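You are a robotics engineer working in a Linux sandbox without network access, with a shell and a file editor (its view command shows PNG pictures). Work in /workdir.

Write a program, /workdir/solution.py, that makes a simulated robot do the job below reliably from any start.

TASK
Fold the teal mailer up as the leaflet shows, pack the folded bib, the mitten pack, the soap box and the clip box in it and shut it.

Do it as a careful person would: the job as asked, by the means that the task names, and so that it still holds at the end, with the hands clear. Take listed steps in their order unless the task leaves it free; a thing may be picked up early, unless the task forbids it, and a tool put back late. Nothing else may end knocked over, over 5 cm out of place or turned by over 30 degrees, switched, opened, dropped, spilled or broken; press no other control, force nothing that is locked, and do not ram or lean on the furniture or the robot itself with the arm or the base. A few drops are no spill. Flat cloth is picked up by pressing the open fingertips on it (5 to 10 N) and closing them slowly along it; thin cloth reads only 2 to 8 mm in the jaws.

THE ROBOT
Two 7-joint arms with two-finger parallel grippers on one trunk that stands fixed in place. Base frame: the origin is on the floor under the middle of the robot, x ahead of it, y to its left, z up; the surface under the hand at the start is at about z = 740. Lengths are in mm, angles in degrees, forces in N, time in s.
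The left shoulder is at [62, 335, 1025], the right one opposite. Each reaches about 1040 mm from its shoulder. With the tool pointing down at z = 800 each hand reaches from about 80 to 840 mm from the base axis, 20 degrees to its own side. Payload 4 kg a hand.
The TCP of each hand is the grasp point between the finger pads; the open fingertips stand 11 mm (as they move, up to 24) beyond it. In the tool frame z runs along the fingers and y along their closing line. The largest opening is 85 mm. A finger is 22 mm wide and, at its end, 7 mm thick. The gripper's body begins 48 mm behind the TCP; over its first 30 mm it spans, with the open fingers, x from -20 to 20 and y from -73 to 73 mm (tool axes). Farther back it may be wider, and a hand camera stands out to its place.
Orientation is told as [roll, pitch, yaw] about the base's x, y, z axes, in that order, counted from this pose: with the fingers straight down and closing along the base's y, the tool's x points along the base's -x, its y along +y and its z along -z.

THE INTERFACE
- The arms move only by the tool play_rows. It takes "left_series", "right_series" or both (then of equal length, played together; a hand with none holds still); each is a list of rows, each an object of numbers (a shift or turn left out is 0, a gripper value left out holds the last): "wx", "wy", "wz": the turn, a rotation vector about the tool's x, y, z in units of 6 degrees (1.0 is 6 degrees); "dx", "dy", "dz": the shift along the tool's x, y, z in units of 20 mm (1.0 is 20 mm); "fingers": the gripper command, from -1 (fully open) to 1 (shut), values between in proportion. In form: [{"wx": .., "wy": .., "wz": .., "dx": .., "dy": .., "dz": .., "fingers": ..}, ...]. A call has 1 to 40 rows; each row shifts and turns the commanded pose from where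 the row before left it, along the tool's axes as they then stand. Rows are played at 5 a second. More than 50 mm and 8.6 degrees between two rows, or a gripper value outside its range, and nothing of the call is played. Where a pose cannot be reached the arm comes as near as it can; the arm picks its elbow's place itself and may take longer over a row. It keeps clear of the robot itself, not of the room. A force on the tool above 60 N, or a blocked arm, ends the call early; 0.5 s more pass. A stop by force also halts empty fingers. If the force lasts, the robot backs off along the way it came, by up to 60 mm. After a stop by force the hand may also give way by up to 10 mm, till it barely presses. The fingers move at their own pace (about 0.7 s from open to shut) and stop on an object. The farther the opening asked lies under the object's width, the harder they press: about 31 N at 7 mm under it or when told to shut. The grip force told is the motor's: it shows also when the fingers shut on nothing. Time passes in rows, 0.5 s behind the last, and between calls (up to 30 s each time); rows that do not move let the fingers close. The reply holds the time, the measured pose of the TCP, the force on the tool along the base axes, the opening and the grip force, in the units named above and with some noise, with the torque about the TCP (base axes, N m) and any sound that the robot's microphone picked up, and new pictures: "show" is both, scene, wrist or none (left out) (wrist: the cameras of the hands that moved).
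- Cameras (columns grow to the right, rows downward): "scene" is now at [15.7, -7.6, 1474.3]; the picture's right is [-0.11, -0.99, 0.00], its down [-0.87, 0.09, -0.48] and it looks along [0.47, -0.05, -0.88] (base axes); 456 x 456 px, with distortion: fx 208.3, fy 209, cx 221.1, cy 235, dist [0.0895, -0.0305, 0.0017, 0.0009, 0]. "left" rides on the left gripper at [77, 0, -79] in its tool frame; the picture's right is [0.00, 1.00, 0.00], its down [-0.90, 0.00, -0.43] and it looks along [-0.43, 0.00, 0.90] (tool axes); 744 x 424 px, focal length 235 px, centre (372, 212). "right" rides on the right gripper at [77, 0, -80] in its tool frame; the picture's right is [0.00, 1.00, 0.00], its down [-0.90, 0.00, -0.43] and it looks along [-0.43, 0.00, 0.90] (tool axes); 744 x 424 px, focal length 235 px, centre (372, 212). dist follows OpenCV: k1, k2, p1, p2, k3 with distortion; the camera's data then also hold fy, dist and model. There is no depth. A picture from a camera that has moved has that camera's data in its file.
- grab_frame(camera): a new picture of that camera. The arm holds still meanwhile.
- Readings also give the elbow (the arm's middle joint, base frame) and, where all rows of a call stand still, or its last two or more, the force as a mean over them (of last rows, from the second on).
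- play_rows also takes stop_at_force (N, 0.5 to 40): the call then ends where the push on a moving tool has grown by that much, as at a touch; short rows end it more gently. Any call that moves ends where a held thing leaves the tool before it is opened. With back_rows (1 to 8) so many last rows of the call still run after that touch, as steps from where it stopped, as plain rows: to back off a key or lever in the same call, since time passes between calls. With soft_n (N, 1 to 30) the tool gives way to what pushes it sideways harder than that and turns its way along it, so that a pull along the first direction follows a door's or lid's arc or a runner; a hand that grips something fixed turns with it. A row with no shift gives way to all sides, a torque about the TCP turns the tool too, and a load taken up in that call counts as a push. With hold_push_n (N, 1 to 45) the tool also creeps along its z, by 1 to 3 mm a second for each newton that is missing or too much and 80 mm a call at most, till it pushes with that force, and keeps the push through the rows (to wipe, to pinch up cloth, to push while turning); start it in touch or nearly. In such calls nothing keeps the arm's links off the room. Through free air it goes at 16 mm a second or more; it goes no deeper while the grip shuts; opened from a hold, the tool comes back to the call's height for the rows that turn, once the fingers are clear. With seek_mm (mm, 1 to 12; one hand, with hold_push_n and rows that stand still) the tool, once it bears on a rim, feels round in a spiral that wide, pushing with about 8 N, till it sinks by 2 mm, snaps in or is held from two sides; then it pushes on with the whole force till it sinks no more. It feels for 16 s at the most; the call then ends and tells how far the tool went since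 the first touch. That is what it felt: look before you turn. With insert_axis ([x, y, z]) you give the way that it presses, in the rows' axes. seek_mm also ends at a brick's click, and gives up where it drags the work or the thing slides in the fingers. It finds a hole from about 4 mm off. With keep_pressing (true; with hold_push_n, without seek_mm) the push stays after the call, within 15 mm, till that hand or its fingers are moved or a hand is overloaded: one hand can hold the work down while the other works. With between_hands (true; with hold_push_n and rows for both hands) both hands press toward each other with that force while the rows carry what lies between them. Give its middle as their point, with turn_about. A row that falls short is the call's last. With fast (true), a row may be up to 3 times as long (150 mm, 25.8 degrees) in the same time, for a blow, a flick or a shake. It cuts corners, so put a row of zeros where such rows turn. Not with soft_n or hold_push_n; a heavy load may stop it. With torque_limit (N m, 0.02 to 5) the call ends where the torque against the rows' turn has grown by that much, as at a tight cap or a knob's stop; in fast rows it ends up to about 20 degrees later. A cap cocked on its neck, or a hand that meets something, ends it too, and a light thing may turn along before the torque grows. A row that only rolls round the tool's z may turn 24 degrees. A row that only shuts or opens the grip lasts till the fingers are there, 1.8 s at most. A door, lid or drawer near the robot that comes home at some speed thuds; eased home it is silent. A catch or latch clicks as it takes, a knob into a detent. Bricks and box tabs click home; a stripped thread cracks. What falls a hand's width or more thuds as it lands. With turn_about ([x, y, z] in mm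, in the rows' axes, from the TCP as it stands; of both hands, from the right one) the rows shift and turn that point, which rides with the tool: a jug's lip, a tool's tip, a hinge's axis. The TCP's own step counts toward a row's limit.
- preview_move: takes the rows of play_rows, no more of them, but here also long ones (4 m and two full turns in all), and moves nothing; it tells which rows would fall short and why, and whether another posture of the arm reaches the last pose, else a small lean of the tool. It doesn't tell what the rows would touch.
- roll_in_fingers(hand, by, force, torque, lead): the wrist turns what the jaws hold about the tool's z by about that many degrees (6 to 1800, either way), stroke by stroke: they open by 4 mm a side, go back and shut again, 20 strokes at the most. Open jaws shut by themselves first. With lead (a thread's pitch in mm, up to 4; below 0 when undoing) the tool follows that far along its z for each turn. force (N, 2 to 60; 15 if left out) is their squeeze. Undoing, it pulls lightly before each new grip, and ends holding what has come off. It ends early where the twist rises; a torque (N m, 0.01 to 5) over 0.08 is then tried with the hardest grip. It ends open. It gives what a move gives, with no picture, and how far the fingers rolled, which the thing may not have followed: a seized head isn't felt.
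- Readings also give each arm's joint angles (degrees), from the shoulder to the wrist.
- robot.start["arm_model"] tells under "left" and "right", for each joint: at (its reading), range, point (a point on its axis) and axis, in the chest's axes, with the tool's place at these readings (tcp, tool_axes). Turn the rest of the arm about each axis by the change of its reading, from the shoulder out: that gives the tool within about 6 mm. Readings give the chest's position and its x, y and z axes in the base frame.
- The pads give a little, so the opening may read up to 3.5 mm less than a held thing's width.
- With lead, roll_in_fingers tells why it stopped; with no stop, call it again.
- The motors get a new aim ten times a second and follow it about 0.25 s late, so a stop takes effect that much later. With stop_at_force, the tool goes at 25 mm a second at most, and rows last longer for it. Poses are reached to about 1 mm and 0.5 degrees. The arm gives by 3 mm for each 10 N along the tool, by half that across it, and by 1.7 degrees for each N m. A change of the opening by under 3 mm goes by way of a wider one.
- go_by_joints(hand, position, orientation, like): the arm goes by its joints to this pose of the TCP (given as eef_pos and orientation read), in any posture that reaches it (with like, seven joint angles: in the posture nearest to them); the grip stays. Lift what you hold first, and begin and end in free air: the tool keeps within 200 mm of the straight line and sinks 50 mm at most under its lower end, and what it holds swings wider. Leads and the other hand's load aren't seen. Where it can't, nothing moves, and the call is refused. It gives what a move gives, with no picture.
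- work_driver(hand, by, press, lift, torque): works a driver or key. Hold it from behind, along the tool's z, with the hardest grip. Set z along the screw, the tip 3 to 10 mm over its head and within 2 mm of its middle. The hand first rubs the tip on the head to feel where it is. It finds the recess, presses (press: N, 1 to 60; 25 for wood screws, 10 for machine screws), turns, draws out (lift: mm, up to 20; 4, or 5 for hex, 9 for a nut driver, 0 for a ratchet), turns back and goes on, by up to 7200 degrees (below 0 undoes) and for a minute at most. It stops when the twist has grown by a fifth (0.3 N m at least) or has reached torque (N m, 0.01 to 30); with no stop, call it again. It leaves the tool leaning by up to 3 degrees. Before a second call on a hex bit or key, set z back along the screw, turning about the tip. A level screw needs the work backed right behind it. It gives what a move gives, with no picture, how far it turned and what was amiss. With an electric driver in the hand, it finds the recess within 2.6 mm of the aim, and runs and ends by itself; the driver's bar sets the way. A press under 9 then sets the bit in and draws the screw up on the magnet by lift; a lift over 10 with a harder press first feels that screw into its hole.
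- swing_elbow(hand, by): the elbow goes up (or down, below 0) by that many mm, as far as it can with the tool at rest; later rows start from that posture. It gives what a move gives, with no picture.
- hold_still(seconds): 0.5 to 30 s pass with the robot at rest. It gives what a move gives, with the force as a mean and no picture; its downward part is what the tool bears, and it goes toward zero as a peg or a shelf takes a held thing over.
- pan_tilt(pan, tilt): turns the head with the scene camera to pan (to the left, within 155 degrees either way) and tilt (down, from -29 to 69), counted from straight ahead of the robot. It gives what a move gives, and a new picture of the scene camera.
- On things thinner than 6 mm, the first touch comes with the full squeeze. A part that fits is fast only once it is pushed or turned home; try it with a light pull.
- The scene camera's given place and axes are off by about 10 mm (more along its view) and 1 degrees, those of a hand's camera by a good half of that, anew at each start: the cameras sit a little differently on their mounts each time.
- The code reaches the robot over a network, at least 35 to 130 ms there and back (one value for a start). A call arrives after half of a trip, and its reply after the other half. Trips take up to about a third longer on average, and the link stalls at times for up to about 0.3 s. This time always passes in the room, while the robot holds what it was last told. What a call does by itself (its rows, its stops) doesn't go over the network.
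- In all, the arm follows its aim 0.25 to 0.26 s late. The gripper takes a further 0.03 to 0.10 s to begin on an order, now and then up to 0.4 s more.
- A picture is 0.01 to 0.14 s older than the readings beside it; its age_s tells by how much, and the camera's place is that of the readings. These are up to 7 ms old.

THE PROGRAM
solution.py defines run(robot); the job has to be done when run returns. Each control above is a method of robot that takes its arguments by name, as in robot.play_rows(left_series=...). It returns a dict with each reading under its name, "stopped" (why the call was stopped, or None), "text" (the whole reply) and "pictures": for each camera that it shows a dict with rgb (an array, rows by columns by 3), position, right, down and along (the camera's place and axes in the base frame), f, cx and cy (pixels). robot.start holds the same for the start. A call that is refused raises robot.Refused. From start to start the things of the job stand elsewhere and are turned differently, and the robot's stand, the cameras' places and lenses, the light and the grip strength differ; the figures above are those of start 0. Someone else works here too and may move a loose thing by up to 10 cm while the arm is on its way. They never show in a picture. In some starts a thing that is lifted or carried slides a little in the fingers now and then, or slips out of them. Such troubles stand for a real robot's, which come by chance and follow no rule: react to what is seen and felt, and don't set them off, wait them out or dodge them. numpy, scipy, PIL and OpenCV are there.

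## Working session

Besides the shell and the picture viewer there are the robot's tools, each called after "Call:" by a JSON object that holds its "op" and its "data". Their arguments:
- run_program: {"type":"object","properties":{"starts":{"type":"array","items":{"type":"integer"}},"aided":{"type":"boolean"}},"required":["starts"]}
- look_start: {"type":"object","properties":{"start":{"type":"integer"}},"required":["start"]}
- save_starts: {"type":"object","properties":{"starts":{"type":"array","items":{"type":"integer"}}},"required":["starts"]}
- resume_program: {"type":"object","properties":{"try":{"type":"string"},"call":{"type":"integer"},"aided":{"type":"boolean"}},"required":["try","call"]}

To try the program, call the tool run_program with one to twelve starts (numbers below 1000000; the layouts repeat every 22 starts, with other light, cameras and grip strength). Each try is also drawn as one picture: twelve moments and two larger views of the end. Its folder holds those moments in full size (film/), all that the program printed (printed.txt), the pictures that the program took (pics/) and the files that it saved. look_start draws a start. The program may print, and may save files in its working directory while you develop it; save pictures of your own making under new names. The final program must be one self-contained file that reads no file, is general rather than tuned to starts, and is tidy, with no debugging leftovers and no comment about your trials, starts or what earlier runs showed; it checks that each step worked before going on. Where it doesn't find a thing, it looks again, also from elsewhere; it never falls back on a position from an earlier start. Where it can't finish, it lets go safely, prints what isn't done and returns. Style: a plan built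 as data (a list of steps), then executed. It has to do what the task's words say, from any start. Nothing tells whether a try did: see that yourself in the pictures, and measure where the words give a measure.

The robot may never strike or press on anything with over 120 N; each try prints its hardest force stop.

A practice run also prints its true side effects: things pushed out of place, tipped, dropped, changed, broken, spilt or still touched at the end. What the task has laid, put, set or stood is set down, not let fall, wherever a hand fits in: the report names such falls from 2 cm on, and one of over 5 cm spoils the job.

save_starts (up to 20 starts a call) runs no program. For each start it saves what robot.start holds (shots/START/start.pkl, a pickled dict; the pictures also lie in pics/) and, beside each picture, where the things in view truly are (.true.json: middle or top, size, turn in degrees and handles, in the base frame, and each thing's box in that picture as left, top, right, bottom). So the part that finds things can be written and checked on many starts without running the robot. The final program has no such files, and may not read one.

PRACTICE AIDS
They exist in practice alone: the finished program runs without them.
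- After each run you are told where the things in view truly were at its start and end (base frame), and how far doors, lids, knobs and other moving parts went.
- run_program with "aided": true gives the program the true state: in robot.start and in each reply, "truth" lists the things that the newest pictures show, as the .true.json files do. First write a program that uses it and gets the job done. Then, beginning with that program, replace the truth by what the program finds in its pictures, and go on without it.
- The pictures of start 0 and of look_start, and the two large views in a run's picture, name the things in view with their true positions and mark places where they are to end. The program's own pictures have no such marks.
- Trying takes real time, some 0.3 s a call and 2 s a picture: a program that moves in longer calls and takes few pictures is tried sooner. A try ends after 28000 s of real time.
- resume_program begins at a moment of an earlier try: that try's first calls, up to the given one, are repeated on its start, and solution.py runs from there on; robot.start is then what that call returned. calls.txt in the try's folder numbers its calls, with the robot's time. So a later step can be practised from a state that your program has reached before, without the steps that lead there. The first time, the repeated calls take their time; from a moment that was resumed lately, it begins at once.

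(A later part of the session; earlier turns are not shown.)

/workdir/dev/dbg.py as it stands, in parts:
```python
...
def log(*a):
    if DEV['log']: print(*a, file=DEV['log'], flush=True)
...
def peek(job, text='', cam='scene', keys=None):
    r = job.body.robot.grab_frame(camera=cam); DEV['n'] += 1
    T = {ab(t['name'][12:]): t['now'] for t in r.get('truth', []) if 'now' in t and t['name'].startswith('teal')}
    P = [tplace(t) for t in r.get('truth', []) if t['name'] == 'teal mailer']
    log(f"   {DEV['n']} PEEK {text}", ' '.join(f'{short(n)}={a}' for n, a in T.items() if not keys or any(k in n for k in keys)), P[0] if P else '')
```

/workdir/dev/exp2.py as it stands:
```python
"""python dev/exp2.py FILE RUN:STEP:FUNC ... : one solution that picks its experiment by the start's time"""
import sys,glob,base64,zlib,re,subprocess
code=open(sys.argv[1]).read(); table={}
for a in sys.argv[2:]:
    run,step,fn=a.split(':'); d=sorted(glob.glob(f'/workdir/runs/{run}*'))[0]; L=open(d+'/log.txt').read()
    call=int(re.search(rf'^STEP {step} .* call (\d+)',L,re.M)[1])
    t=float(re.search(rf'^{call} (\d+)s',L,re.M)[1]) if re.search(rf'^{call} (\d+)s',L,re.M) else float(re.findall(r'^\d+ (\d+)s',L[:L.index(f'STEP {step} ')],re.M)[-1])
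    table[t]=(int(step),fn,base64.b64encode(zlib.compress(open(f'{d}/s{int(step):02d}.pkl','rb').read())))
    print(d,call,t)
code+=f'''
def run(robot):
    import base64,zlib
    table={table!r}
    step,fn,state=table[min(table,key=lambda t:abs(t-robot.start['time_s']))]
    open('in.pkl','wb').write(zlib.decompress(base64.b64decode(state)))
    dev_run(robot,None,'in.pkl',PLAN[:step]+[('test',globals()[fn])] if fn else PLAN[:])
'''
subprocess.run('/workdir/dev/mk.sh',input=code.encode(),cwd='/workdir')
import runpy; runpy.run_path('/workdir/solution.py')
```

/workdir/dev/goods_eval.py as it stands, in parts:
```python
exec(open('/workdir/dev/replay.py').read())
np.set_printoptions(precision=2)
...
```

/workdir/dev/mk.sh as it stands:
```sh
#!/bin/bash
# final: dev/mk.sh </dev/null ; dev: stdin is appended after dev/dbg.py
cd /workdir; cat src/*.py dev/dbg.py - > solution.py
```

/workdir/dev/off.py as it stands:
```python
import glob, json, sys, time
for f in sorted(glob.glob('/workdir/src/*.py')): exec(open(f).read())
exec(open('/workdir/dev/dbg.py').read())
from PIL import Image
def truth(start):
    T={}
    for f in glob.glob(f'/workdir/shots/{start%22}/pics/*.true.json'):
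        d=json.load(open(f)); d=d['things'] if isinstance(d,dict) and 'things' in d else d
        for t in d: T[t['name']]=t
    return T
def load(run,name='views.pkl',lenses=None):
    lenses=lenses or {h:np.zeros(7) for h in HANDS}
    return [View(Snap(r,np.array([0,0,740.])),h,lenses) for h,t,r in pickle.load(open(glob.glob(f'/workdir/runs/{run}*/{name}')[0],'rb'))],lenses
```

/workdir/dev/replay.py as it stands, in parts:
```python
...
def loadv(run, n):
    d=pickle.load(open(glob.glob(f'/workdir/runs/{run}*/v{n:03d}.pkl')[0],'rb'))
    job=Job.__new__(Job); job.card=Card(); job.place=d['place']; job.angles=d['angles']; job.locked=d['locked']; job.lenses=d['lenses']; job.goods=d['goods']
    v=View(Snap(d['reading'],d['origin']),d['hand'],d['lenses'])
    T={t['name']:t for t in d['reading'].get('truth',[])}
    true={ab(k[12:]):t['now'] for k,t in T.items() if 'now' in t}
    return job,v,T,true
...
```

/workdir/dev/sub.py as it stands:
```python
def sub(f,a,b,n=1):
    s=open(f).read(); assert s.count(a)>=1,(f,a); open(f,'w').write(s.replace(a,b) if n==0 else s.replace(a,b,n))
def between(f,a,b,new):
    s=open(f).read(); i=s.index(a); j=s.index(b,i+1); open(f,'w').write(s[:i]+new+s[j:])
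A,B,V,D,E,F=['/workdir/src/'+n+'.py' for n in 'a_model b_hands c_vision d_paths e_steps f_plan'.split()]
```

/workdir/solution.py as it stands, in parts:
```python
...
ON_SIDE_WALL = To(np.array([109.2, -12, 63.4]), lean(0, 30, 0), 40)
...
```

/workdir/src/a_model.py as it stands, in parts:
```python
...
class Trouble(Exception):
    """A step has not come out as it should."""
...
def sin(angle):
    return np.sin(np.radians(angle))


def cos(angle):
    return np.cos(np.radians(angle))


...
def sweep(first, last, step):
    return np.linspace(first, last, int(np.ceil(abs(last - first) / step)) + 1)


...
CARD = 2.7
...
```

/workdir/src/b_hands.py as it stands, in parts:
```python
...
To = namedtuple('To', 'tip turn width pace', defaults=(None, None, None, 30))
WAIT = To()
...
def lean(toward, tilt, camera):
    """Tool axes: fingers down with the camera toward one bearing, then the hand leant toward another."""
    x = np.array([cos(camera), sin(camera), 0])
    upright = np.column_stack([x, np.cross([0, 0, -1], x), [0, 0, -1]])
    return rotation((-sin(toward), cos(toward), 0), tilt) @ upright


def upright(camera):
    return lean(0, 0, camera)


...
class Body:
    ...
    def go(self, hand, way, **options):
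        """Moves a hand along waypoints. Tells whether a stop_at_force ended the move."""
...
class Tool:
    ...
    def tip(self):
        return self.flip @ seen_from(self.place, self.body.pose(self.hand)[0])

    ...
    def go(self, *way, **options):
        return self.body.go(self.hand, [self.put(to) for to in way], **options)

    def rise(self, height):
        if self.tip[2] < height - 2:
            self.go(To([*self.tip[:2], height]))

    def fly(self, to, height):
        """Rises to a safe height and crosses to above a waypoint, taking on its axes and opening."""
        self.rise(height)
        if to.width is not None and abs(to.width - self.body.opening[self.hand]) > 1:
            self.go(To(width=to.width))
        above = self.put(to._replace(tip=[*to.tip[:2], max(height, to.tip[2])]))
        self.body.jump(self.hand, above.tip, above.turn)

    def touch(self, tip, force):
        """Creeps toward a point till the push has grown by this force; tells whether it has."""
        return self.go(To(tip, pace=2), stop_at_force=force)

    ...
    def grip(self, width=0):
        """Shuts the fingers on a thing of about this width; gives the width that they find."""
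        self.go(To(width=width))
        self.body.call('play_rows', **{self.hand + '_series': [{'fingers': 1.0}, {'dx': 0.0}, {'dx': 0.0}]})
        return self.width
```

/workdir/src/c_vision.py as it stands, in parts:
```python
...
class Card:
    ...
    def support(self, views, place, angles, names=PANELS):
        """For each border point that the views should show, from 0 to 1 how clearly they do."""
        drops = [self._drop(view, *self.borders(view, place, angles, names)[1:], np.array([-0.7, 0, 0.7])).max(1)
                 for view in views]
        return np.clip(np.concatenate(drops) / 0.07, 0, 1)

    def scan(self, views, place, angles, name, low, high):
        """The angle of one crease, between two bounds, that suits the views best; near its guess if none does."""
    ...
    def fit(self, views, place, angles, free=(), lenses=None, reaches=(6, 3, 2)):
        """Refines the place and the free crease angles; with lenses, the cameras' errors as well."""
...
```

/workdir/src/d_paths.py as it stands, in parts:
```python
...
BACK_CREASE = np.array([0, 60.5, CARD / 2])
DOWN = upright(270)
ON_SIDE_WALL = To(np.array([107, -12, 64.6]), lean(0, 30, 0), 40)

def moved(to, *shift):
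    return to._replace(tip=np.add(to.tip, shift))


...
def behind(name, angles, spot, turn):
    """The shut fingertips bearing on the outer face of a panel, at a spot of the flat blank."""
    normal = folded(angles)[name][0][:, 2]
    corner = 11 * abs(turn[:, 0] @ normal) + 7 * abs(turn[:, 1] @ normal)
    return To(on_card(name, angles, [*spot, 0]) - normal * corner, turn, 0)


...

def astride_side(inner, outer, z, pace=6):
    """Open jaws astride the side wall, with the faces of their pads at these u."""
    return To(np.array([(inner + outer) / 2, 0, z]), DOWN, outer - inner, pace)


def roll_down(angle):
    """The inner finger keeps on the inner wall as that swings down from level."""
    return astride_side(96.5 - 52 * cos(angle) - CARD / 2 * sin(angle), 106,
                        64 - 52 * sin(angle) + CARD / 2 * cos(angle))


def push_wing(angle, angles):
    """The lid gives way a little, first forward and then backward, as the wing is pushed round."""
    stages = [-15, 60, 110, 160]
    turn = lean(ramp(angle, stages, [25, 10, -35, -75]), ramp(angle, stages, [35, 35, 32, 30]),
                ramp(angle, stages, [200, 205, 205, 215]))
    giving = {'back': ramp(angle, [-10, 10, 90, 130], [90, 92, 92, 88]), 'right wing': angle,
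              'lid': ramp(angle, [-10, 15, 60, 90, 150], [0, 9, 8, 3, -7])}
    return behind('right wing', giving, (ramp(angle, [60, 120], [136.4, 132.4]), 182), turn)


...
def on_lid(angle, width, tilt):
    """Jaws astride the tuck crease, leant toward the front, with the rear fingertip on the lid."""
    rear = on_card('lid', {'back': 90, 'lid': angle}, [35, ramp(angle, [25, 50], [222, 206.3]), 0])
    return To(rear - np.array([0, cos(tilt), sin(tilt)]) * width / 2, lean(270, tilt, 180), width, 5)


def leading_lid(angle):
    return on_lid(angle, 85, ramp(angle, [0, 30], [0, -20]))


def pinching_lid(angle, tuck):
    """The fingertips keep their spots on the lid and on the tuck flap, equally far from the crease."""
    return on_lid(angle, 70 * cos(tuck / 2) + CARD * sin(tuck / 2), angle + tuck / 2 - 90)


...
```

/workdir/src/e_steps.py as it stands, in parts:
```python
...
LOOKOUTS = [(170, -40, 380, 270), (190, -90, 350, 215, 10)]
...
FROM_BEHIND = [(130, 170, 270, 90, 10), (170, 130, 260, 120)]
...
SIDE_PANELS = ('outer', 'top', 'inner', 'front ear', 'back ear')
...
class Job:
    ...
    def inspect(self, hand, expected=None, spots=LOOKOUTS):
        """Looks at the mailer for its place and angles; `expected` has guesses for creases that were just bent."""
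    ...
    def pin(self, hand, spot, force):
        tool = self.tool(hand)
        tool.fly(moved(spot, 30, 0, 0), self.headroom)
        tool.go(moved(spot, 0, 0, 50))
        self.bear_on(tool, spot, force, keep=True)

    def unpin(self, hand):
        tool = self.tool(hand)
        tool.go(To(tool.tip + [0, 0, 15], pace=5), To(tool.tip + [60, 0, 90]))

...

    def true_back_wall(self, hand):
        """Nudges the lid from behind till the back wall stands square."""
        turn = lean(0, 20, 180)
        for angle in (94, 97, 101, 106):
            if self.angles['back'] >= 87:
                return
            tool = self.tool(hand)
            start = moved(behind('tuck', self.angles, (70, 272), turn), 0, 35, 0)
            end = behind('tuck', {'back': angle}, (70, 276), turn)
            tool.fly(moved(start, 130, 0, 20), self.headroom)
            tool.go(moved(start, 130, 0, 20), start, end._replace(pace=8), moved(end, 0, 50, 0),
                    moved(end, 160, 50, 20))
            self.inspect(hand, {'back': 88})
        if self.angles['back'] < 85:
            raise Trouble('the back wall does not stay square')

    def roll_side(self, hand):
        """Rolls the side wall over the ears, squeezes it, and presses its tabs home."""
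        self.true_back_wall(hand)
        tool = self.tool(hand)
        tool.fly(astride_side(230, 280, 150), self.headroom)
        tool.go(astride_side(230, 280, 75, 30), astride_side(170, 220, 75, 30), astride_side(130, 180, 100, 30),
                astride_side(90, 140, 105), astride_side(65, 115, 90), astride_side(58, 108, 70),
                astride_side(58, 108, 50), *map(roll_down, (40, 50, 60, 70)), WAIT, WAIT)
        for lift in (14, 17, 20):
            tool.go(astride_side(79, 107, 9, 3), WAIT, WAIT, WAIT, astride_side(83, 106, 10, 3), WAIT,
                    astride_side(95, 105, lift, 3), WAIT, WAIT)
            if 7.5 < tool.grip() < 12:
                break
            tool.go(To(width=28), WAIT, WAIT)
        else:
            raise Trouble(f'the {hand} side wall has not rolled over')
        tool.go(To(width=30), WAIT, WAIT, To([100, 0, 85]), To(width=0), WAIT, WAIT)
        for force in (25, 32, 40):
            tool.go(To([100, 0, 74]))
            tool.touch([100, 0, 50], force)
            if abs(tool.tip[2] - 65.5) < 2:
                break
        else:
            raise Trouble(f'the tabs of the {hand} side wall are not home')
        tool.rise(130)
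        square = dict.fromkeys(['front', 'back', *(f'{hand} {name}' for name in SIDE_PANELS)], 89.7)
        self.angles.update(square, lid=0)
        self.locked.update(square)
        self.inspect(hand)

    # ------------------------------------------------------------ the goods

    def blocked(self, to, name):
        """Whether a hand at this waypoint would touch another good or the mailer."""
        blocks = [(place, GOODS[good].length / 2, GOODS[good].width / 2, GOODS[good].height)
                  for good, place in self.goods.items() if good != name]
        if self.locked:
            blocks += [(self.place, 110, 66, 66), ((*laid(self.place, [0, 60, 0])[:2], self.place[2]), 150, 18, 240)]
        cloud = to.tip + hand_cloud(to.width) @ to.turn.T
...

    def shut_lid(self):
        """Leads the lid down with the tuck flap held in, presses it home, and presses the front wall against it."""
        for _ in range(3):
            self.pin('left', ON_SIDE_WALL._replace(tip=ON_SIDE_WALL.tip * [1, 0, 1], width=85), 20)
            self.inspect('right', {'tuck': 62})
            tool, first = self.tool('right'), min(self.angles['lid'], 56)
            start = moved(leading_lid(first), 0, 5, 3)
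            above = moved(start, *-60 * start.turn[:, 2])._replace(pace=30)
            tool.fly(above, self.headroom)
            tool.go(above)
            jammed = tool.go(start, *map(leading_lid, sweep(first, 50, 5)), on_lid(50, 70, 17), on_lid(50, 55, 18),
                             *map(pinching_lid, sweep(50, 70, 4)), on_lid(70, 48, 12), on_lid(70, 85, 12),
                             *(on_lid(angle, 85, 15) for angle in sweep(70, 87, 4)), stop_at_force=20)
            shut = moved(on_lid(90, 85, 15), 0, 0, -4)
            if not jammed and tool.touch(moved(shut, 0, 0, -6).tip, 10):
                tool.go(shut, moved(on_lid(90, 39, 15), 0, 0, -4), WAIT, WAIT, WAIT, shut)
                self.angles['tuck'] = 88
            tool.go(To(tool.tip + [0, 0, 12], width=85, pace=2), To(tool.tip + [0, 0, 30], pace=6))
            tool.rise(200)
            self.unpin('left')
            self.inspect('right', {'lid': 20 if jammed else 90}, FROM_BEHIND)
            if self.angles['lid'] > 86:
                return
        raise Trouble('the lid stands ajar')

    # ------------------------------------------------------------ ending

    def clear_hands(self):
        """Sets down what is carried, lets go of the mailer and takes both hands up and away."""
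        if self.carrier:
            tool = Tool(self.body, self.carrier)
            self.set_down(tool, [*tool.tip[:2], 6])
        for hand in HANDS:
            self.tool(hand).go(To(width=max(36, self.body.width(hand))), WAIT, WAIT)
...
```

Call:
{"op": "resume_program", "data": {"try": "058_start2", "call": 444, "aided": true}}

```text
start 2: the program ran to its end; ended at 1551 s after 45 calls; force stops 0; side effects: none; picture: runs/063_start2/film.png
truly, at the start (base frame, mm): teal mailer middle [525.0, 111.0, 741.0], turned -96.0 degrees; folded bib middle [780.0, 312.0, 748.0], turned 17.0 degrees; teal mailer inside top [529.0, 111.0, 743.0], turned -96.0 degrees; mitten pack middle [753.0, 444.0, 748.0], turned 39.0 degrees; soap box middle [781.0, -232.0, 749.0], turned 75.0 degrees; clip box middle [684.0, -184.0, 748.0], turned -49.0 degrees; teal mailer right inner wall middle [505.0, -92.0, 741.0], turned to 0.0 degrees (shut 90.0, open 0.0); teal mailer right wall top middle [508.0, -58.0, 741.0], turned to 0.0 degrees (shut 90.0, open 0.0); teal mailer right outer wall middle [512.0, -23.0, 741.0], turned to -0.0 degrees (shut 90.0, open 0.0); teal mailer left inner wall middle [545.0, 314.0, 741.0], turned to 0.0 degrees (shut 90.0, open 0.0); teal mailer right back ear middle [603.0, -24.0, 741.0], turned to 0.0 degrees (shut 90.0, open 0.0); teal mailer left wall top middle [542.0, 280.0, 741.0], turned to 0.0 degrees (shut 90.0, open 0.0); teal mailer left outer wall middle [538.0, 246.0, 741.0], turned to -0.0 degrees (shut 90.0, open 0.0); teal mailer right front ear middle [422.0, -6.0, 741.0], turned to -0.0 degrees (shut 90.0, open 0.0); teal mailer left front ear middle [447.0, 246.0, 741.0], turned to -0.0 degrees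 (shut 90.0, open 0.0); teal mailer left back ear middle [628.0, 229.0, 741.0], turned to 0.0 degrees (shut 90.0, open 0.0)
truly, at the end (base frame, mm): teal mailer middle [519.0, -9.0, 741.0], turned -90.0 degrees; folded bib middle [534.0, 51.0, 751.0], turned -3.0 degrees; teal mailer inside top [523.0, -9.0, 743.0], turned -90.0 degrees; mitten pack middle [528.0, -68.0, 751.0], turned -1.0 degrees; soap box middle [553.0, -5.0, 752.0], turned 90.0 degrees; clip box middle [504.0, -5.0, 751.0], turned -91.0 degrees; teal mailer left wall top middle [520.0, 91.0, 804.0], turned to 91.8 degrees (shut 90.0, open 0.0); teal mailer left outer wall middle [520.0, 95.0, 773.0], turned to 89.6 degrees (shut 90.0, open 0.0); teal mailer left lid wing middle [520.0, 83.0, 779.0], turned to 90.9 degrees (shut 90.0, open 0.0); teal mailer left inner wall middle [520.0, 87.0, 773.0], turned to 87.6 degrees (shut 90.0, open 0.0); teal mailer left front ear middle [485.0, 91.0, 773.0], turned to 89.5 degrees (shut 90.0, open 0.0); teal mailer lid middle [520.0, -9.0, 802.0], turned to 90.9 degrees (shut 90.0, open 0.0); teal mailer right wall top middle [519.0, -109.0, 804.0], turned to 91.4 degrees (shut 90.0, open 0.0); teal mailer front wall middle [458.0, -9.0, 773.0], turned to 87.5 degrees (shut 90.0, open 0.0); teal mailer tuck flap middle [461.0, -9.0, 772.0], turned to 88.6 degrees (shut 90.0, open 0.0); teal mailer right lid wing middle [519.0, -99.0, 779.0], turned to 95.3 degrees (shut 90.0, open 0.0)
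truly, parts that move: teal mailer right inner wall turns from 90 (shut) to 0 (open) degrees: 0 at the start, 0 to 87.8 on the way, 87.8 at the end; teal mailer right wall top turns from 90 (shut) to 0 (open) degrees: 0 at the start, 0 to 91.6 on the way, 91.4 at the end; teal mailer right outer wall turns from 90 (shut) to 0 (open) degrees: -0 at the start, -0 to 89.6 on the way, 89.6 at the end; teal mailer left inner wall turns from 90 (shut) to 0 (open) degrees: 0 at the start, 0 to 87.6 on the way, 87.6 at the end; teal mailer right back ear turns from 90 (shut) to 0 (open) degrees: 0 at the start, 0 to 0 on the way, 0 at the end; teal mailer left wall top turns from 90 (shut) to 0 (open) degrees: 0 at the start, 0 to 91.8 on the way, 91.8 at the end; teal mailer left outer wall turns from 90 (shut) to 0 (open) degrees: -0 at the start, -0 to 90.4 on the way, 89.6 at the end; teal mailer right front ear turns from 90 (shut) to 0 (open) degrees: -0 at the start, -0 to -0 on the way, -0 at the end
done 83s
```

Call:
{"op": "resume_program", "data": {"try": "058_start13", "call": 221, "aided": true}}

```text
start 13: the program ran to its end; ended at 914 s after 24 calls; force stops 0; side effects: long white bench is still touched; gift mailer is still touched; gift mailer front is still touched; gift mailer left side is still touched; gift mailer left inner is still touched; picture: runs/064_start13/film.png
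truly, at the start (base frame, mm): teal mailer middle [498.0, -16.0, 741.0], turned -69.0 degrees; folded bib middle [511.0, 327.0, 748.0], turned 178.0 degrees; teal mailer inside top [502.0, -14.0, 743.0], turned -69.0 degrees; mitten pack middle [690.0, 302.0, 748.0], turned -34.0 degrees; soap box middle [555.0, -378.0, 749.0], turned -69.0 degrees; clip box middle [734.0, -165.0, 748.0], turned -105.0 degrees; teal mailer left inner wall middle [425.0, 175.0, 741.0], turned to 0.0 degrees (shut 90.0, open 0.0); teal mailer left wall top middle [437.0, 143.0, 741.0], turned to 0.0 degrees (shut 90.0, open 0.0); teal mailer left back ear middle [537.0, 135.0, 741.0], turned to 0.0 degrees (shut 90.0, open 0.0); teal mailer left outer wall middle [450.0, 110.0, 741.0], turned to -0.0 degrees (shut 90.0, open 0.0); teal mailer left lid wing middle [628.0, 158.0, 741.0], turned to 0.0 degrees (shut 90.0, open 0.0); teal mailer right front ear middle [459.0, -167.0, 741.0], turned to -0.0 degrees (shut 90.0, open 0.0); teal mailer front wall middle [413.0, -49.0, 741.0], turned to 0.0 degrees (shut 90.0, open 0.0); teal mailer left front ear middle [368.0, 70.0, 741.0], turned to -0.0 degrees (shut 90.0, open 0.0); teal mailer right outer wall middle [547.0, -142.0, 741.0], turned to -0.0 degrees (shut 90.0, open 0.0); teal mailer right wall top middle [559.0, -174.0, 741.0], turned to 0.0 degrees (shut 90.0, open 0.0)
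truly, at the end (base frame, mm): teal mailer middle [517.0, -5.0, 743.0], turned -91.0 degrees; folded bib middle [511.0, 327.0, 748.0], turned 178.0 degrees; teal mailer inside top [521.0, -5.0, 744.0], turned -91.0 degrees; mitten pack middle [690.0, 302.0, 748.0], turned -34.0 degrees; soap box middle [555.0, -378.0, 749.0], turned -69.0 degrees; clip box middle [462.0, -340.0, 748.0], turned 0.0 degrees; teal mailer left outer wall middle [519.0, 99.0, 773.0], turned to 89.6 degrees (shut 90.0, open 0.0); teal mailer left inner wall middle [519.0, 92.0, 775.0], turned to 98.2 degrees (shut 90.0, open 0.0); teal mailer left back ear middle [554.0, 95.0, 773.0], turned to 89.5 degrees (shut 90.0, open 0.0); teal mailer left front ear middle [486.0, 97.0, 772.0], turned to 89.5 degrees (shut 90.0, open 0.0); teal mailer right front ear middle [480.0, -104.0, 774.0], turned to 88.1 degrees (shut 90.0, open 0.0); teal mailer left wall top middle [519.0, 96.0, 805.0], turned to 81.1 degrees (shut 90.0, open 0.0); teal mailer front wall middle [456.0, -3.0, 774.0], turned to 89.6 degrees (shut 90.0, open 0.0); teal mailer right outer wall middle [514.0, -132.0, 765.0], turned to 40.7 degrees (shut 90.0, open 0.0); teal mailer right wall top middle [513.0, -158.0, 788.0], turned to 1.2 degrees (shut 90.0, open 0.0); teal mailer right back ear middle [549.0, -106.0, 775.0], turned to 87.4 degrees (shut 90.0, open 0.0)
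truly, parts that move: teal mailer left inner wall turns from 90 (shut) to 0 (open) degrees: 0 at the start, 0 to 109 on the way, 98.2 at the end; teal mailer left wall top turns from 90 (shut) to 0 (open) degrees: 0 at the start, 0 to 99.4 on the way, 81.1 at the end; teal mailer left back ear turns from 90 (shut) to 0 (open) degrees: 0 at the start, 0 to 89.9 on the way, 89.5 at the end; teal mailer left outer wall turns from 90 (shut) to 0 (open) degrees: -0 at the start, -0 to 90.3 on the way, 89.6 at the end; teal mailer left lid wing turns from 90 (shut) to 0 (open) degrees: 0 at the start, 0 to 0 on the way, 0 at the end; teal mailer right front ear turns from 90 (shut) to 0 (open) degrees: -0 at the start, -0 to 88.2 on the way, 88.1 at the end; teal mailer front wall turns from 90 (shut) to 0 (open) degrees: 0 at the start, 0 to 89.6 on the way, 89.6 at the end; teal mailer left front ear turns from 90 (shut) to 0 (open) degrees: -0 at the start, -0 to 89.8 on the way, 89.5 at the end
done 73s
```

```bash
cd /workdir; cut -c1-120 runs/063*/log.txt; tail -n 16 runs/064*/log.txt | cut -c1-150
```

```text
STEP 29 test call 444 real 0s
445 1475s go_b l tip[137.2   0.1 288.7] F[-1.1 -0.3  0.9] w84.6 j7 -100 oF[0.6 0.1 0.1] 
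446 1477s play l tip[106.2  -1.2 115.1] F[ 0.1 -0.4 -0.2] w84.6 j7 -97 oF[0.7 0.2 0.5] 
447 1478s play l tip[106.   -0.6  79.5] F[-0.5  0.   0.4] w84.6 j7 -97 oF[ 0.1  0.3 -0.4] 
448 1481s play l tip[106.3  -0.8  61.6] F[ 1.1 -0.5  1.7] w84.6 j7 -96 oF[ 0.5  0.4 -0.7] stopped in row 12 (left hand):
449 1482s play l tip[105.7   0.5  61.2] F[ 1.3 -2.3 20.8] w85.6 j7 -95 oF[-0.1  1.2 -0.4] 
450 1483s go_b r tip[170.6  37.1 290.1] F[-0.   0.6  0.4] w85.2 j7 147 oF[ 0.8 -2.2 22.3] 
   451 FIT True sup 0.91/385 [  6.2 517.8  -1.3] err[-0.8  0.8 -0.3] t0 Li=1/1 Tu=61/61 RW=94/95 LW=85/91 (2.2s)
452 1491s go_b r tip[ 34.9  22.5 289. ] F[-0.2  0.6 -0.4] w85.2 j7 53 oF[ 1.  -1.9 20. ] 
453 1492s play r tip[ 34.9  22.6 226.3] F[-1.1 -0.2 -0.2] w85.2 j7 52 oF[ 1.2 -1.  19.7] 
454 1495s play r tip[ 34.6  22.1 166.2] F[0.1 0.5 0.5] w85.2 j7 52 oF[ 0.1 -1.8 19. ] 
   455 PEEK  Tu=61.2 LFE=89.8 Li=0.6 Ba=89.2 [  7. 517.  -1.]
456 1498s play r tip[ 35.3 -19.7 167.8] F[0.6 2.1 2.1] w85.2 j7 55 oF[ 0.4 -0.6 18.6] 
   457 PEEK  Tu=61.0 LFE=89.8 Li=20.9 Ba=91.2 [  7. 517.  -1.]
458 1501s play r tip[ 35.7 -41.4 134.4] F[0.2 1.7 3.2] w85.9 j7 55 oF[ 2.  -1.8 19. ] 
   459 PEEK  Tu=60.5 LFE=89.8 Li=46.1 Fr=89.1 [  7. 517.  -1.]
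460 1502s play r tip[ 34.9 -33.5 130.8] F[-0.2  0.4  1.8] w67.1 j7 55 oF[ 1.  -0.8 18.6] 
   461 PEEK  Tu=60.4 LFE=89.9 Li=46.4 Fr=89.1 [  7. 517.  -1.]
462 1504s play r tip[ 34.9 -29.4 120.4] F[-0.5 -0.2  0.1] w56.1 j7 47 oF[ 1.6 -2.7 19.6] 
   463 PEEK  Tu=79.8 LFE=89.9 Li=47.8 Fr=89.0 [  7. 517.  -1.]
464 1506s play r tip[ 34.3 -21.3 114.8] F[-0.6 -0.6  2. ] w39.8 j7 28 oF[ 2.1 -1.7 19.1] stopped in row 5 (right hand): 
465 1507s play r tip[ 34.2 -20.5 113.5] F[ 0.6 -3.   3.4] w39.2 j7 28 oF[ 1.8 -1.4 19.9] 
   466 PEEK  Tu=116.9 LFE=89.9 Li=46.5 Fr=89.0 [  7. 517.  -1.]
467 1510s play r tip[ 35.7 -29.3  93.6] F[-0.8 -3.2  2.1] w38.7 j7 2 oF[ 2.  -1.5 18.8] 
   468 PEEK  Tu=117.8 LFE=90.0 Li=60.4 Fr=89.0 [  7. 517.  -1.]
469 1511s play r tip[ 35.8 -30.5  81.5] F[ 1.4 -3.2  2.1] w39.2 j7 -13 oF[ 1.6 -1.7 19.3] 
   470 PEEK  Tu=119.8 LFE=90.0 Li=67.7 Fr=89.0 [  7. 517.  -1.]
471 1513s play r tip[ 34.7 -38.1  89.9] F[-0.4  2.5  1.8] w49.2 j7 32 oF[ 3.  -1.1 19.4] 
   472 PEEK  Tu=100.7 LFE=90.0 Li=66.2 Fr=86.1 [  7. 517.  -1.]
473 1515s play r tip[ 34.3 -56.5  87.3] F[-0.1  2.8  2.1] w85.3 j7 29 oF[ 3.3 -1.  19. ] 
   474 PEEK  Tu=99.4 LFE=90.1 Li=65.5 Fr=84.8 [  7. 517.  -1.]
475 1517s play r tip[ 35.5 -62.2  59.8] F[-0.4 -0.1  2.8] w85.3 j7 22 oF[ 2.3 -2.2 19.5] 
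   476 PEEK  Tu=93.5 Fr=84.8 LFE=90.1 Li=84.5 [  8. 517.  -1.]
[ 35.  -62.9  53.2]
477 1519s play r tip[ 34.8 -61.3  49.7] F[1.1 0.  8.9] w85.7 j7 20 oF[ 2.5 -2.6 20. ] 
   478 PEEK  Fr=84.8 Tu=88.4 LFE=90.1 Li=91.0 [  8. 517.  -1.]
479 1521s play r tip[ 36.2 -42.6  57.6] F[ 2.2 -3.1 -1.6] w39.2 j7 26 oF[ 2.4 -0.9 18.5] 
   480 PEEK  LFE=90.1 Fr=87.5 Tu=88.5 Li=91.0 [  9. 519.   0.]
481 1523s play r tip[ 34.8 -61.7  53. ] F[ 0.7 -0.6  0.1] w85.2 j7 22 oF[ 3.7 -0.3 19.6] 
   482 PEEK  Fr=87.5 Tu=88.6 LFE=90.1 Li=91.0 [  9. 519.   0.]
483 1525s play r tip[ 34.5 -60.7  83.8] F[-0.2 -0.8 -0.6] w85.2 j7 24 oF[ 1.1  0.1 18.7] 
484 1527s play r tip[ 34.3 -58.5 199.7] F[ 0.6  0.7 -0.2] w85.2 j7 33 oF[ 2.6 -1.6 19.4] 
   485 PEEK  LFE=90.1 Li=90.9 Ba=91.2 Tu=88.6 Fr=87.5 [  9. 519.   0.]
486 1528s play l tip[109.4   2.2  59.9] F[-0.  -1.   2.7] w85.3 j7 -94 oF[-0.   0.4  0.6] stopped in row 3 (left hand): 
487 1530s play l tip[168.5  -0.3 148.8] F[-0.5 -0.8  0.2] w84.8 j7 -92 oF[-0.1  0.5 -0.6] 
   489 PEEK  LFE=89.5 Li=90.9 Fr=87.5 Tu=88.6 [  9. 519.   0.]
230 886s go_b l tip[255.7  -0.3 289.1] F[-0.3  0.4 -0.7] w49.8 j7 157 oF[-0.   0.1  1.4] 
231 895s play l tip[87.6 -0.3 18.5] F[-0.7 -0.3  1.6] w37.6 j7 130 oF[-0.2  0.6  0.2] 
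232 896s play l tip[90.9 -0.2 15.1] F[-2.6  0.3  2.3] w28.9 j7 130 oF[-0.9  1.3 -0.6] 
   233 PEEK  LI=59.7 LO=90.3 LT=99.3 LBE=89.8 LFE=89.8 RFE=88.2 Fr=88.6 RBE=87.5 [  4. 516.  -1.]
234 899s play l tip[99.6 -0.1 18. ] F[ 2.5 -0.  -3.3] w9.6 j7 130 oF[ 1.8 -0.6  2.6] 
235 900s play l tip[100.3  -0.   17.9] F[ 0.9  0.8 -5.2] w9.3 j7 130 oF[ 1.1 -0.6  2.8] 
236 901s play l tip[100.2  -0.   18. ] F[ 2.2  1.5 -3.1] w9.3 j7 130 oF[ 1.6 -0.9  3. ] 
   237 PEEK grip LI=108.3 LO=89.9 LT=71.8 LBE=89.6 LFE=89.6 RFE=88.1 Fr=88.9 RBE=87.4 [  3. 516.  -1.]
238 903s play l tip[98.6  0.5 11.2] F[ 4.3 -5.3 22. ] w9.3 j7 130 oF[ 0.4  0.5 -2.8] 
   239 PEEK press 20 LI=106.5 LO=90.2 LT=73.8 LBE=89.7 LFE=89.7 RFE=88.1 Fr=89.5 RBE=87.4 [  5. 516.  -1.]
240 905s play l tip[98.3  1.1  8.8] F[ 4.8 -6.6 27.9] w9.3 j7 130 oF[ 1.2  1.  -2.4] heard: click, click
   241 PEEK press 30 LO=90.3 LI=99.9 LT=80.4 LBE=89.8 LFE=89.8 RFE=88.1 Fr=89.5 RBE=87.4 [  5. 517.  -1.]
242 907s play l tip[98.2  2.6  2.5] F[ 7.3 -8.6 41.9] w9.3 j7 129 oF[ 1.4  1.5 -3.3] 
   243 PEEK press 42 LO=90.3 LI=99.3 LBE=89.9 LFE=89.8 LT=81.1 RFE=88.1 Fr=89.6 RBE=87.4 [  5. 517.  -1.]
244 914s play l tip[97.   3.  -2.7] F[ 3.2 -3.5 29.6] w38.3 j7 129 oF[-2.4  1.4 -2.5] 
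   245 PEEK open LO=89.6 LI=98.2 LBE=89.5 LFE=89.5 RFE=88.1 LT=81.1 Fr=89.6 RBE=87.4 [  5. 517.  -1.]
```

```bash
cd /workdir; cat dev/replay.py; cat > /tmp/t.py <<'P'
exec(open('/workdir/dev/replay.py').read())
import glob,re
for d in sorted(glob.glob('/workdir/runs/058_*')):
    L=open(d+'/log.txt').read(); o=[]
    for st,hand in ((14,'left'),(16,'right')):
        S=L[L.index(f'STEP {st} '):L.index(f'STEP {st+1} ')]
        n=int(re.findall(r'^   (\d+) FIT',S,re.M)[-1])
        job,view,T,true=loadv(d.split('/')[-1],n)
        place,ang=job.card.fit([view],job.place,job.angles,[k for k in job.angles if k not in job.locked])
        names=[f'{hand} {k}' for k in ('outer','top','inner')]
        s=job.card.support([view],place,ang,names)
        o.append(f"{hand} sup {s.mean():.2f}/{len(s)} scan {job.card.scan([view],place,ang,hand+' outer',35,95):.0f}")
    nud=re.findall(r'Ba=(\S+)',L[L.index('STEP 13 '):L.index('STEP 15 ')])
    print(d[-8:],o,nud)
P
python /tmp/t.py
```

```text
exec(open('/workdir/dev/off.py').read())
def loadv(run, n):
    d=pickle.load(open(glob.glob(f'/workdir/runs/{run}*/v{n:03d}.pkl')[0],'rb'))
    job=Job.__new__(Job); job.card=Card(); job.place=d['place']; job.angles=d['angles']; job.locked=d['locked']; job.lenses=d['lenses']; job.goods=d['goods']
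    v=View(Snap(d['reading'],d['origin']),d['hand'],d['lenses'])
    T={t['name']:t for t in d['reading'].get('truth',[])}
    true={ab(k[12:]):t['now'] for k,t in T.items() if 'now' in t}
    return job,v,T,true
def show(job,true): return ' '.join(f"{short(n)}={job.angles.get(n,0):.0f}"+(f"/{true[n]:.0f}" if n in true else '') for n in PANELS if (n in job.angles and n not in job.locked) or (n in true and abs(true[n]-job.angles.get(n,0))>4))
def overlay(job,v,name,angles=None,place=None,scale=2):
    im=np.clip(v.rgb*190,0,255).astype(np.uint8); im[v.hidden]=im[v.hidden]*0.7
    im=cv2.resize(im,None,fx=scale,fy=scale,interpolation=cv2.INTER_CUBIC)
    _,px,n=job.card.borders(v,job.place if place is None else place,angles or job.angles)
    d=job.card._drop(v,px,n,np.array([-0.7,0,0.7])).max(1)
    for p,dd in zip(px,d): cv2.circle(im,tuple(np.round((p+0.5)*scale-0.5).astype(int)),1,(255,255,0) if dd>0.04 else (255,0,0),-1)
    Image.fromarray(im).save(name)
8_start0 ['left sup 0.97/52 scan 90', 'right sup 0.97/51 scan 90'] ['80/80', '92/91']
_start12 ['left sup 0.96/53 scan 90', 'right sup 0.97/53 scan 90'] ['78/78', '91/90']
_start13 ['left sup 0.19/53 scan 51', 'right sup 0.96/51 scan 91'] ['79/79', '93/92', '90/84']
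_start14 ['left sup 0.95/52 scan 90', 'right sup 0.93/50 scan 91'] ['81/82', '93/92']
_start15 ['left sup 0.96/49 scan 91', 'right sup 0.99/51 scan 95'] ['76/77', '90/90']
_start16 ['left sup 0.98/52 scan 90', 'right sup 0.97/52 scan 90'] ['77/78', '91/90']
_start17 ['left sup 0.96/53 scan 95', 'right sup 0.98/53 scan 90'] ['76/77', '88/87']
_start19 ['left sup 0.98/53 scan 90', 'right sup 0.97/53 scan 90'] ['73/75', '89/89']
8_start2 ['left sup 0.95/53 scan 90', 'right sup 0.96/49 scan 91'] ['73/74', '90/89']
_start20 ['left sup 0.94/52 scan 90', 'right sup 0.96/52 scan 90'] ['76/77', '92/92']
8_start8 ['left sup 0.97/52 scan 90', 'right sup 0.96/52 scan 90'] ['79/79', '93/92']
8_start9 ['left sup 0.97/52 scan 90', 'right sup 0.97/53 scan 90'] ['75/76', '88/88']
```

```bash
cd /workdir; python - <<'P'
exec(open('dev/sub.py').read())
between(D,'def astride_side(','def roll_down(','''def astride_side(inner, outer, z, pace=6, tilt=0):
    """Open jaws astride the side wall, with the faces of their pads at these u; then leant out about the outer tip."""
    width = outer - inner
    return To(np.array([outer - width / 2 * cos(tilt), 0, z + width / 2 * sin(tilt)]), lean(0, tilt, 270), width, pace)


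''')
sub(D,"DOWN = upright(270)\n","")
sub(D,'''def push_wing(''','''# The way in to a side wall that is still straight, and to one that has been rolled but has sprung open.
TO_STRAIGHT_SIDE = [astride_side(*stop) for stop in (
    (230, 280, 75, 30), (170, 220, 75, 30), (130, 180, 100, 30), (90, 140, 105), (65, 115, 90), (58, 108, 70))]
TO_SPRUNG_SIDE = [astride_side(*stop, tilt=25) for stop in (
    (90, 175, 110, 30), (90, 175, 35, 12), (50, 135, 40), (23, 108, 50), (58, 108, 50))]


def push_wing(''')
sub(D,"[222, 206.3]), 0])","[222, 206.3]), CARD / 2])")
between(E,'    def true_back_wall(','    # ------------------------------------------------------------ the goods','''    def true_back_wall(self, hand):
        """Nudges the lid from behind till the back wall stands nearly square; past square it would bar the roll."""
        turn = lean(0, 20, 180)
        for angle in (91, 94, 98, 103):
            if self.angles['back'] >= 86:
                return
            tool = self.tool(hand)
            start = moved(behind('tuck', self.angles, (70, 272), turn), 0, 35, 0)
            end = behind('tuck', {'back': angle}, (70, 276), turn)
            tool.fly(moved(start, 130, 0, 20), self.headroom)
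            tool.go(moved(start, 130, 0, 20), start, end._replace(pace=8), moved(end, 0, 50, 0),
                    moved(end, 160, 50, 20))
            self.inspect(hand, {'back': 88})
        if self.angles['back'] < 84:
            raise Trouble('the back wall does not stay square')

    def roll_side(self, hand, entry=TO_STRAIGHT_SIDE):
        """Rolls the side wall in over the ears and locks it."""
        self.true_back_wall(hand)
        names = [f'{hand} {name}' for name in SIDE_PANELS]
        square = dict.fromkeys(['front', 'back', *names], 89.7)
        for _ in range(3):
            tool = self.tool(hand)
            tool.fly(entry[0], self.headroom)
            tool.go(*entry, astride_side(58, 108, 50), *map(roll_down, (40, 50, 60, 70)), WAIT, WAIT)
            seated = self.seat_tabs(tool)
            views = [self.view(hand, LOOKOUTS[0])]
            place, angles = self.card.fit(views, self.place, {**self.angles, **square, 'lid': 0}, ['lid'])
            if seated and self.card.support(views, place, angles, names[:3]).mean() > 0.65:
                self.place, self.angles = place, angles
                self.locked.update(square)
                return
            entry = TO_SPRUNG_SIDE
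        raise Trouble(f'the {hand} side wall does not lock')

    @staticmethod
    def seat_tabs(tool):
        """Squeezes a rolled wall, draws its tabs down into their slots and presses on its top. Tells if it sank."""
        for lift in (14, 17, 20):
            tool.go(astride_side(79, 107, 9, 3), WAIT, WAIT, WAIT, astride_side(83, 106, 10, 3), WAIT,
                    astride_side(95, 105, lift, 3), WAIT, WAIT)
            if 7.5 < tool.grip() < 12:
                tool.go(To([100, 0, lift - 9], pace=2), WAIT, WAIT, To([100, 0, lift - 3], pace=3))
                break
            tool.go(To(width=28), WAIT, WAIT)
        tool.go(To(width=30), WAIT, WAIT, To([100, 0, 85]), To(width=0), WAIT, WAIT)
        for force in (25, 32, 40):
            tool.go(To([100, 0, 74]))
            seated = tool.touch([100, 0, 50], force) and abs(tool.tip[2] - 65.5) < 2
            if seated:
                break
        tool.rise(130)
        return seated

''')
between(E,'    def shut_lid(','    # ------------------------------------------------------------ ending','''    def shut_lid(self):
        """Leads the lid down with the tuck flap held in, presses it home, and presses the front wall against it."""
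        for _ in range(3):
            self.pin('left', ON_SIDE_WALL._replace(tip=ON_SIDE_WALL.tip * [1, 0, 1], width=85), 20)
            self.inspect('right', {'tuck': 62})
            tool, first = self.tool('right'), min(self.angles['lid'], 58)
            start, halfway = moved(leading_lid(first), 0, 5, 5), max(first, 50)
            tool.fly(start._replace(turn=upright(180)), self.headroom)
            tool.go(moved(start, 0, 0, 50)._replace(pace=30))
            jammed = tool.go(start, *map(leading_lid, sweep(first, halfway, 5)),
                             *(pinching_lid(halfway, tuck) for tuck in sweep(40, 118, 10)),
                             *(pinching_lid(angle, 118) for angle in sweep(halfway, 72, 4)), on_lid(72, 48, 15),
                             *(on_lid(angle, 85, 15) for angle in sweep(72, 86, 4)), stop_at_force=15)
            home = not jammed and tool.touch(moved(on_lid(90, 85, 15), 0, 0, -10).tip, 10)
            if home:
                tool.go(on_lid(91, 85, 15), on_lid(91, 39, 15), WAIT, WAIT, WAIT, on_lid(91, 85, 15))
                self.angles['tuck'] = 88
            tool.go(To(tool.tip + [0, 0, 12], width=85, pace=2), To(tool.tip + [0, 0, 30], pace=6))
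            tool.rise(200)
            self.unpin('left')
            self.inspect('right', {'lid': 90 if home else 40}, FROM_BEHIND)
            if self.angles['lid'] > 86:
                return
        raise Trouble('the lid stands ajar')

''')
P
cat > /tmp/e1.py <<'P'
def lid(self):
    K=('lid','tuck','front','back')
    # spoil: close the lid with the tuck outside
    self.pin('left', ON_SIDE_WALL._replace(tip=ON_SIDE_WALL.tip * [1, 0, 1], width=85), 20)
    self.inspect('right', {'tuck': 62})
    tool, first = self.tool('right'), 0
    start = moved(leading_lid(first), 0, 5, 5)
    tool.fly(start._replace(turn=upright(180)), self.headroom)
    tool.go(start._replace(pace=15), *map(leading_lid, sweep(0, 88, 5)))
    tool.go(To(tool.tip + [0, 0, 80], pace=6)); tool.rise(200); self.unpin('left')
    self.inspect('right', {'lid': 90}, FROM_BEHIND)
    self.shut_lid(); peek(self,'','scene',K)

def roll(self):
    hand='left'; K=('left','back','front')
    self.true_back_wall(hand)
    tool = self.tool(hand)
    tool.fly(TO_STRAIGHT_SIDE[0], self.headroom)
    tool.go(*TO_STRAIGHT_SIDE, astride_side(58, 108, 50),*map(roll_down, (40, 50, 60, 70)),astride_side(79, 107, 9, 3), WAIT, WAIT, WAIT, astride_side(86, 106, 12, 3), WAIT,WAIT); peek(self,'','scene',K)
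    tool.go(To(width=30), WAIT, WAIT, To([100, 0, 85]),To([100,0,130])); peek(self,'open','scene',K)
    self.roll_side(hand, TO_SPRUNG_SIDE); peek(self,'','scene',K)
P
python dev/exp2.py /tmp/e1.py 058_start2:29:lid 058_start13:14:roll
```

```text
/workdir/runs/058_start2 444 1457.0
/workdir/runs/058_start13 221 859.0
```

Call:
{"op": "resume_program", "data": {"try": "058_start2", "call": 444, "aided": true}}

```text
start 2: the program ran to its end; ended at 1688 s after 73 calls; force stops 0; side effects: none; picture: runs/065_start2/film.png
truly, at the start (base frame, mm): teal mailer middle [525.0, 111.0, 741.0], turned -96.0 degrees; folded bib middle [780.0, 312.0, 748.0], turned 17.0 degrees; teal mailer inside top [529.0, 111.0, 743.0], turned -96.0 degrees; mitten pack middle [753.0, 444.0, 748.0], turned 39.0 degrees; soap box middle [781.0, -232.0, 749.0], turned 75.0 degrees; clip box middle [684.0, -184.0, 748.0], turned -49.0 degrees; teal mailer right inner wall middle [505.0, -92.0, 741.0], turned to 0.0 degrees (shut 90.0, open 0.0); teal mailer right wall top middle [508.0, -58.0, 741.0], turned to 0.0 degrees (shut 90.0, open 0.0); teal mailer right outer wall middle [512.0, -23.0, 741.0], turned to -0.0 degrees (shut 90.0, open 0.0); teal mailer left inner wall middle [545.0, 314.0, 741.0], turned to 0.0 degrees (shut 90.0, open 0.0); teal mailer right back ear middle [603.0, -24.0, 741.0], turned to 0.0 degrees (shut 90.0, open 0.0); teal mailer left wall top middle [542.0, 280.0, 741.0], turned to 0.0 degrees (shut 90.0, open 0.0); teal mailer left outer wall middle [538.0, 246.0, 741.0], turned to -0.0 degrees (shut 90.0, open 0.0); teal mailer right front ear middle [422.0, -6.0, 741.0], turned to -0.0 degrees (shut 90.0, open 0.0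); teal mailer left front ear middle [447.0, 246.0, 741.0], turned to -0.0 degrees (shut 90.0, open 0.0); teal mailer left back ear middle [628.0, 229.0, 741.0], turned to 0.0 degrees (shut 90.0, open 0.0)
truly, at the end (base frame, mm): teal mailer middle [518.0, -10.0, 741.0], turned -91.0 degrees; folded bib middle [534.0, 50.0, 751.0], turned -4.0 degrees; teal mailer inside top [522.0, -10.0, 743.0], turned -91.0 degrees; mitten pack middle [526.0, -69.0, 751.0], turned -2.0 degrees; soap box middle [552.0, -7.0, 752.0], turned 89.0 degrees; clip box middle [503.0, -6.0, 751.0], turned -92.0 degrees; teal mailer left wall top middle [521.0, 90.0, 804.0], turned to 91.3 degrees (shut 90.0, open 0.0); teal mailer left outer wall middle [521.0, 93.0, 773.0], turned to 89.6 degrees (shut 90.0, open 0.0); teal mailer left lid wing middle [521.0, 81.0, 779.0], turned to 90.9 degrees (shut 90.0, open 0.0); teal mailer left inner wall middle [521.0, 86.0, 773.0], turned to 88.1 degrees (shut 90.0, open 0.0); teal mailer lid middle [519.0, -10.0, 802.0], turned to 91.4 degrees (shut 90.0, open 0.0); teal mailer tuck flap middle [461.0, -9.0, 772.0], turned to 88.0 degrees (shut 90.0, open 0.0); teal mailer back wall middle [578.0, -12.0, 773.0], turned to 90.8 degrees (shut 90.0, open 0.0); teal mailer front wall middle [455.0, -9.0, 773.0], turned to 84.8 degrees (shut 90.0, open 0.0); teal mailer right wall top middle [516.0, -110.0, 804.0], turned to 91.2 degrees (shut 90.0, open 0.0); teal mailer right lid wing middle [517.0, -100.0, 779.0], turned to 95.2 degrees (shut 90.0, open 0.0)
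truly, parts that move: teal mailer right inner wall turns from 90 (shut) to 0 (open) degrees: 0 at the start, 0 to 88.1 on the way, 88.1 at the end; teal mailer right wall top turns from 90 (shut) to 0 (open) degrees: 0 at the start, 0 to 91.6 on the way, 91.2 at the end; teal mailer right outer wall turns from 90 (shut) to 0 (open) degrees: -0 at the start, -0 to 89.6 on the way, 89.6 at the end; teal mailer left inner wall turns from 90 (shut) to 0 (open) degrees: 0 at the start, 0 to 88.1 on the way, 88.1 at the end; teal mailer right back ear turns from 90 (shut) to 0 (open) degrees: 0 at the start, 0 to 0 on the way, 0 at the end; teal mailer left wall top turns from 90 (shut) to 0 (open) degrees: 0 at the start, 0 to 91.8 on the way, 91.3 at the end; teal mailer left outer wall turns from 90 (shut) to 0 (open) degrees: -0 at the start, -0 to 90.4 on the way, 89.6 at the end; teal mailer right front ear turns from 90 (shut) to 0 (open) degrees: -0 at the start, -0 to -0 on the way, -0 at the end
29 test TROUBLE the lid stands ajar
```

Call:
{"op": "resume_program", "data": {"try": "058_start13", "call": 221, "aided": true}}

```text
start 13: the program ran to its end; ended at 937 s after 32 calls; force stops 0; side effects: gift mailer front is still touched; picture: runs/066_start13/film.png
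truly, at the start (base frame, mm): teal mailer middle [498.0, -16.0, 741.0], turned -69.0 degrees; folded bib middle [511.0, 327.0, 748.0], turned 178.0 degrees; teal mailer inside top [502.0, -14.0, 743.0], turned -69.0 degrees; mitten pack middle [690.0, 302.0, 748.0], turned -34.0 degrees; soap box middle [555.0, -378.0, 749.0], turned -69.0 degrees; clip box middle [734.0, -165.0, 748.0], turned -105.0 degrees; teal mailer left inner wall middle [425.0, 175.0, 741.0], turned to 0.0 degrees (shut 90.0, open 0.0); teal mailer left wall top middle [437.0, 143.0, 741.0], turned to 0.0 degrees (shut 90.0, open 0.0); teal mailer left back ear middle [537.0, 135.0, 741.0], turned to 0.0 degrees (shut 90.0, open 0.0); teal mailer left outer wall middle [450.0, 110.0, 741.0], turned to -0.0 degrees (shut 90.0, open 0.0); teal mailer left lid wing middle [628.0, 158.0, 741.0], turned to 0.0 degrees (shut 90.0, open 0.0); teal mailer right front ear middle [459.0, -167.0, 741.0], turned to -0.0 degrees (shut 90.0, open 0.0); teal mailer front wall middle [413.0, -49.0, 741.0], turned to 0.0 degrees (shut 90.0, open 0.0); teal mailer left front ear middle [368.0, 70.0, 741.0], turned to -0.0 degrees (shut 90.0, open 0.0); teal mailer right outer wall middle [547.0, -142.0, 741.0], turned to -0.0 degrees (shut 90.0, open 0.0); teal mailer right wall top middle [559.0, -174.0, 741.0], turned to 0.0 degrees (shut 90.0, open 0.0)
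truly, at the end (base frame, mm): teal mailer middle [517.0, -4.0, 743.0], turned -91.0 degrees; folded bib middle [511.0, 327.0, 748.0], turned 178.0 degrees; teal mailer inside top [521.0, -4.0, 744.0], turned -91.0 degrees; mitten pack middle [690.0, 302.0, 748.0], turned -34.0 degrees; soap box middle [555.0, -378.0, 749.0], turned -69.0 degrees; clip box middle [462.0, -340.0, 748.0], turned 0.0 degrees; teal mailer right front ear middle [481.0, -104.0, 774.0], turned to 88.0 degrees (shut 90.0, open 0.0); teal mailer front wall middle [456.0, -2.0, 774.0], turned to 89.0 degrees (shut 90.0, open 0.0); teal mailer right outer wall middle [514.0, -131.0, 764.0], turned to 40.6 degrees (shut 90.0, open 0.0); teal mailer right wall top middle [514.0, -157.0, 787.0], turned to 1.1 degrees (shut 90.0, open 0.0); teal mailer right back ear middle [550.0, -105.0, 775.0], turned to 87.3 degrees (shut 90.0, open 0.0); teal mailer right inner wall middle [514.0, -182.0, 810.0], turned to 1.2 degrees (shut 90.0, open 0.0); teal mailer back wall middle [579.0, -5.0, 774.0], turned to 86.5 degrees (shut 90.0, open 0.0); teal mailer right lid wing middle [582.0, -120.0, 865.0], turned to 0.1 degrees (shut 90.0, open 0.0); teal mailer lid middle [585.0, -4.0, 864.0], turned to 0.7 degrees (shut 90.0, open 0.0); teal mailer left front ear middle [485.0, 97.0, 773.0], turned to 89.5 degrees (shut 90.0, open 0.0)
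truly, parts that move: teal mailer left inner wall turns from 90 (shut) to 0 (open) degrees: 0 at the start, 0 to 109.3 on the way, 87.1 at the end; teal mailer left wall top turns from 90 (shut) to 0 (open) degrees: 0 at the start, 0 to 99.3 on the way, 92.2 at the end; teal mailer left back ear turns from 90 (shut) to 0 (open) degrees: 0 at the start, 0 to 89.8 on the way, 89.5 at the end; teal mailer left outer wall turns from 90 (shut) to 0 (open) degrees: -0 at the start, -0 to 90.3 on the way, 89.6 at the end; teal mailer left lid wing turns from 90 (shut) to 0 (open) degrees: 0 at the start, 0 to 0.1 on the way, 0.1 at the end; teal mailer right front ear turns from 90 (shut) to 0 (open) degrees: -0 at the start, -0 to 88.2 on the way, 88 at the end; teal mailer front wall turns from 90 (shut) to 0 (open) degrees: 0 at the start, 0 to 89.1 on the way, 89 at the end; teal mailer left front ear turns from 90 (shut) to 0 (open) degrees: -0 at the start, -0 to 89.8 on the way, 89.5 at the end
done 97s
```

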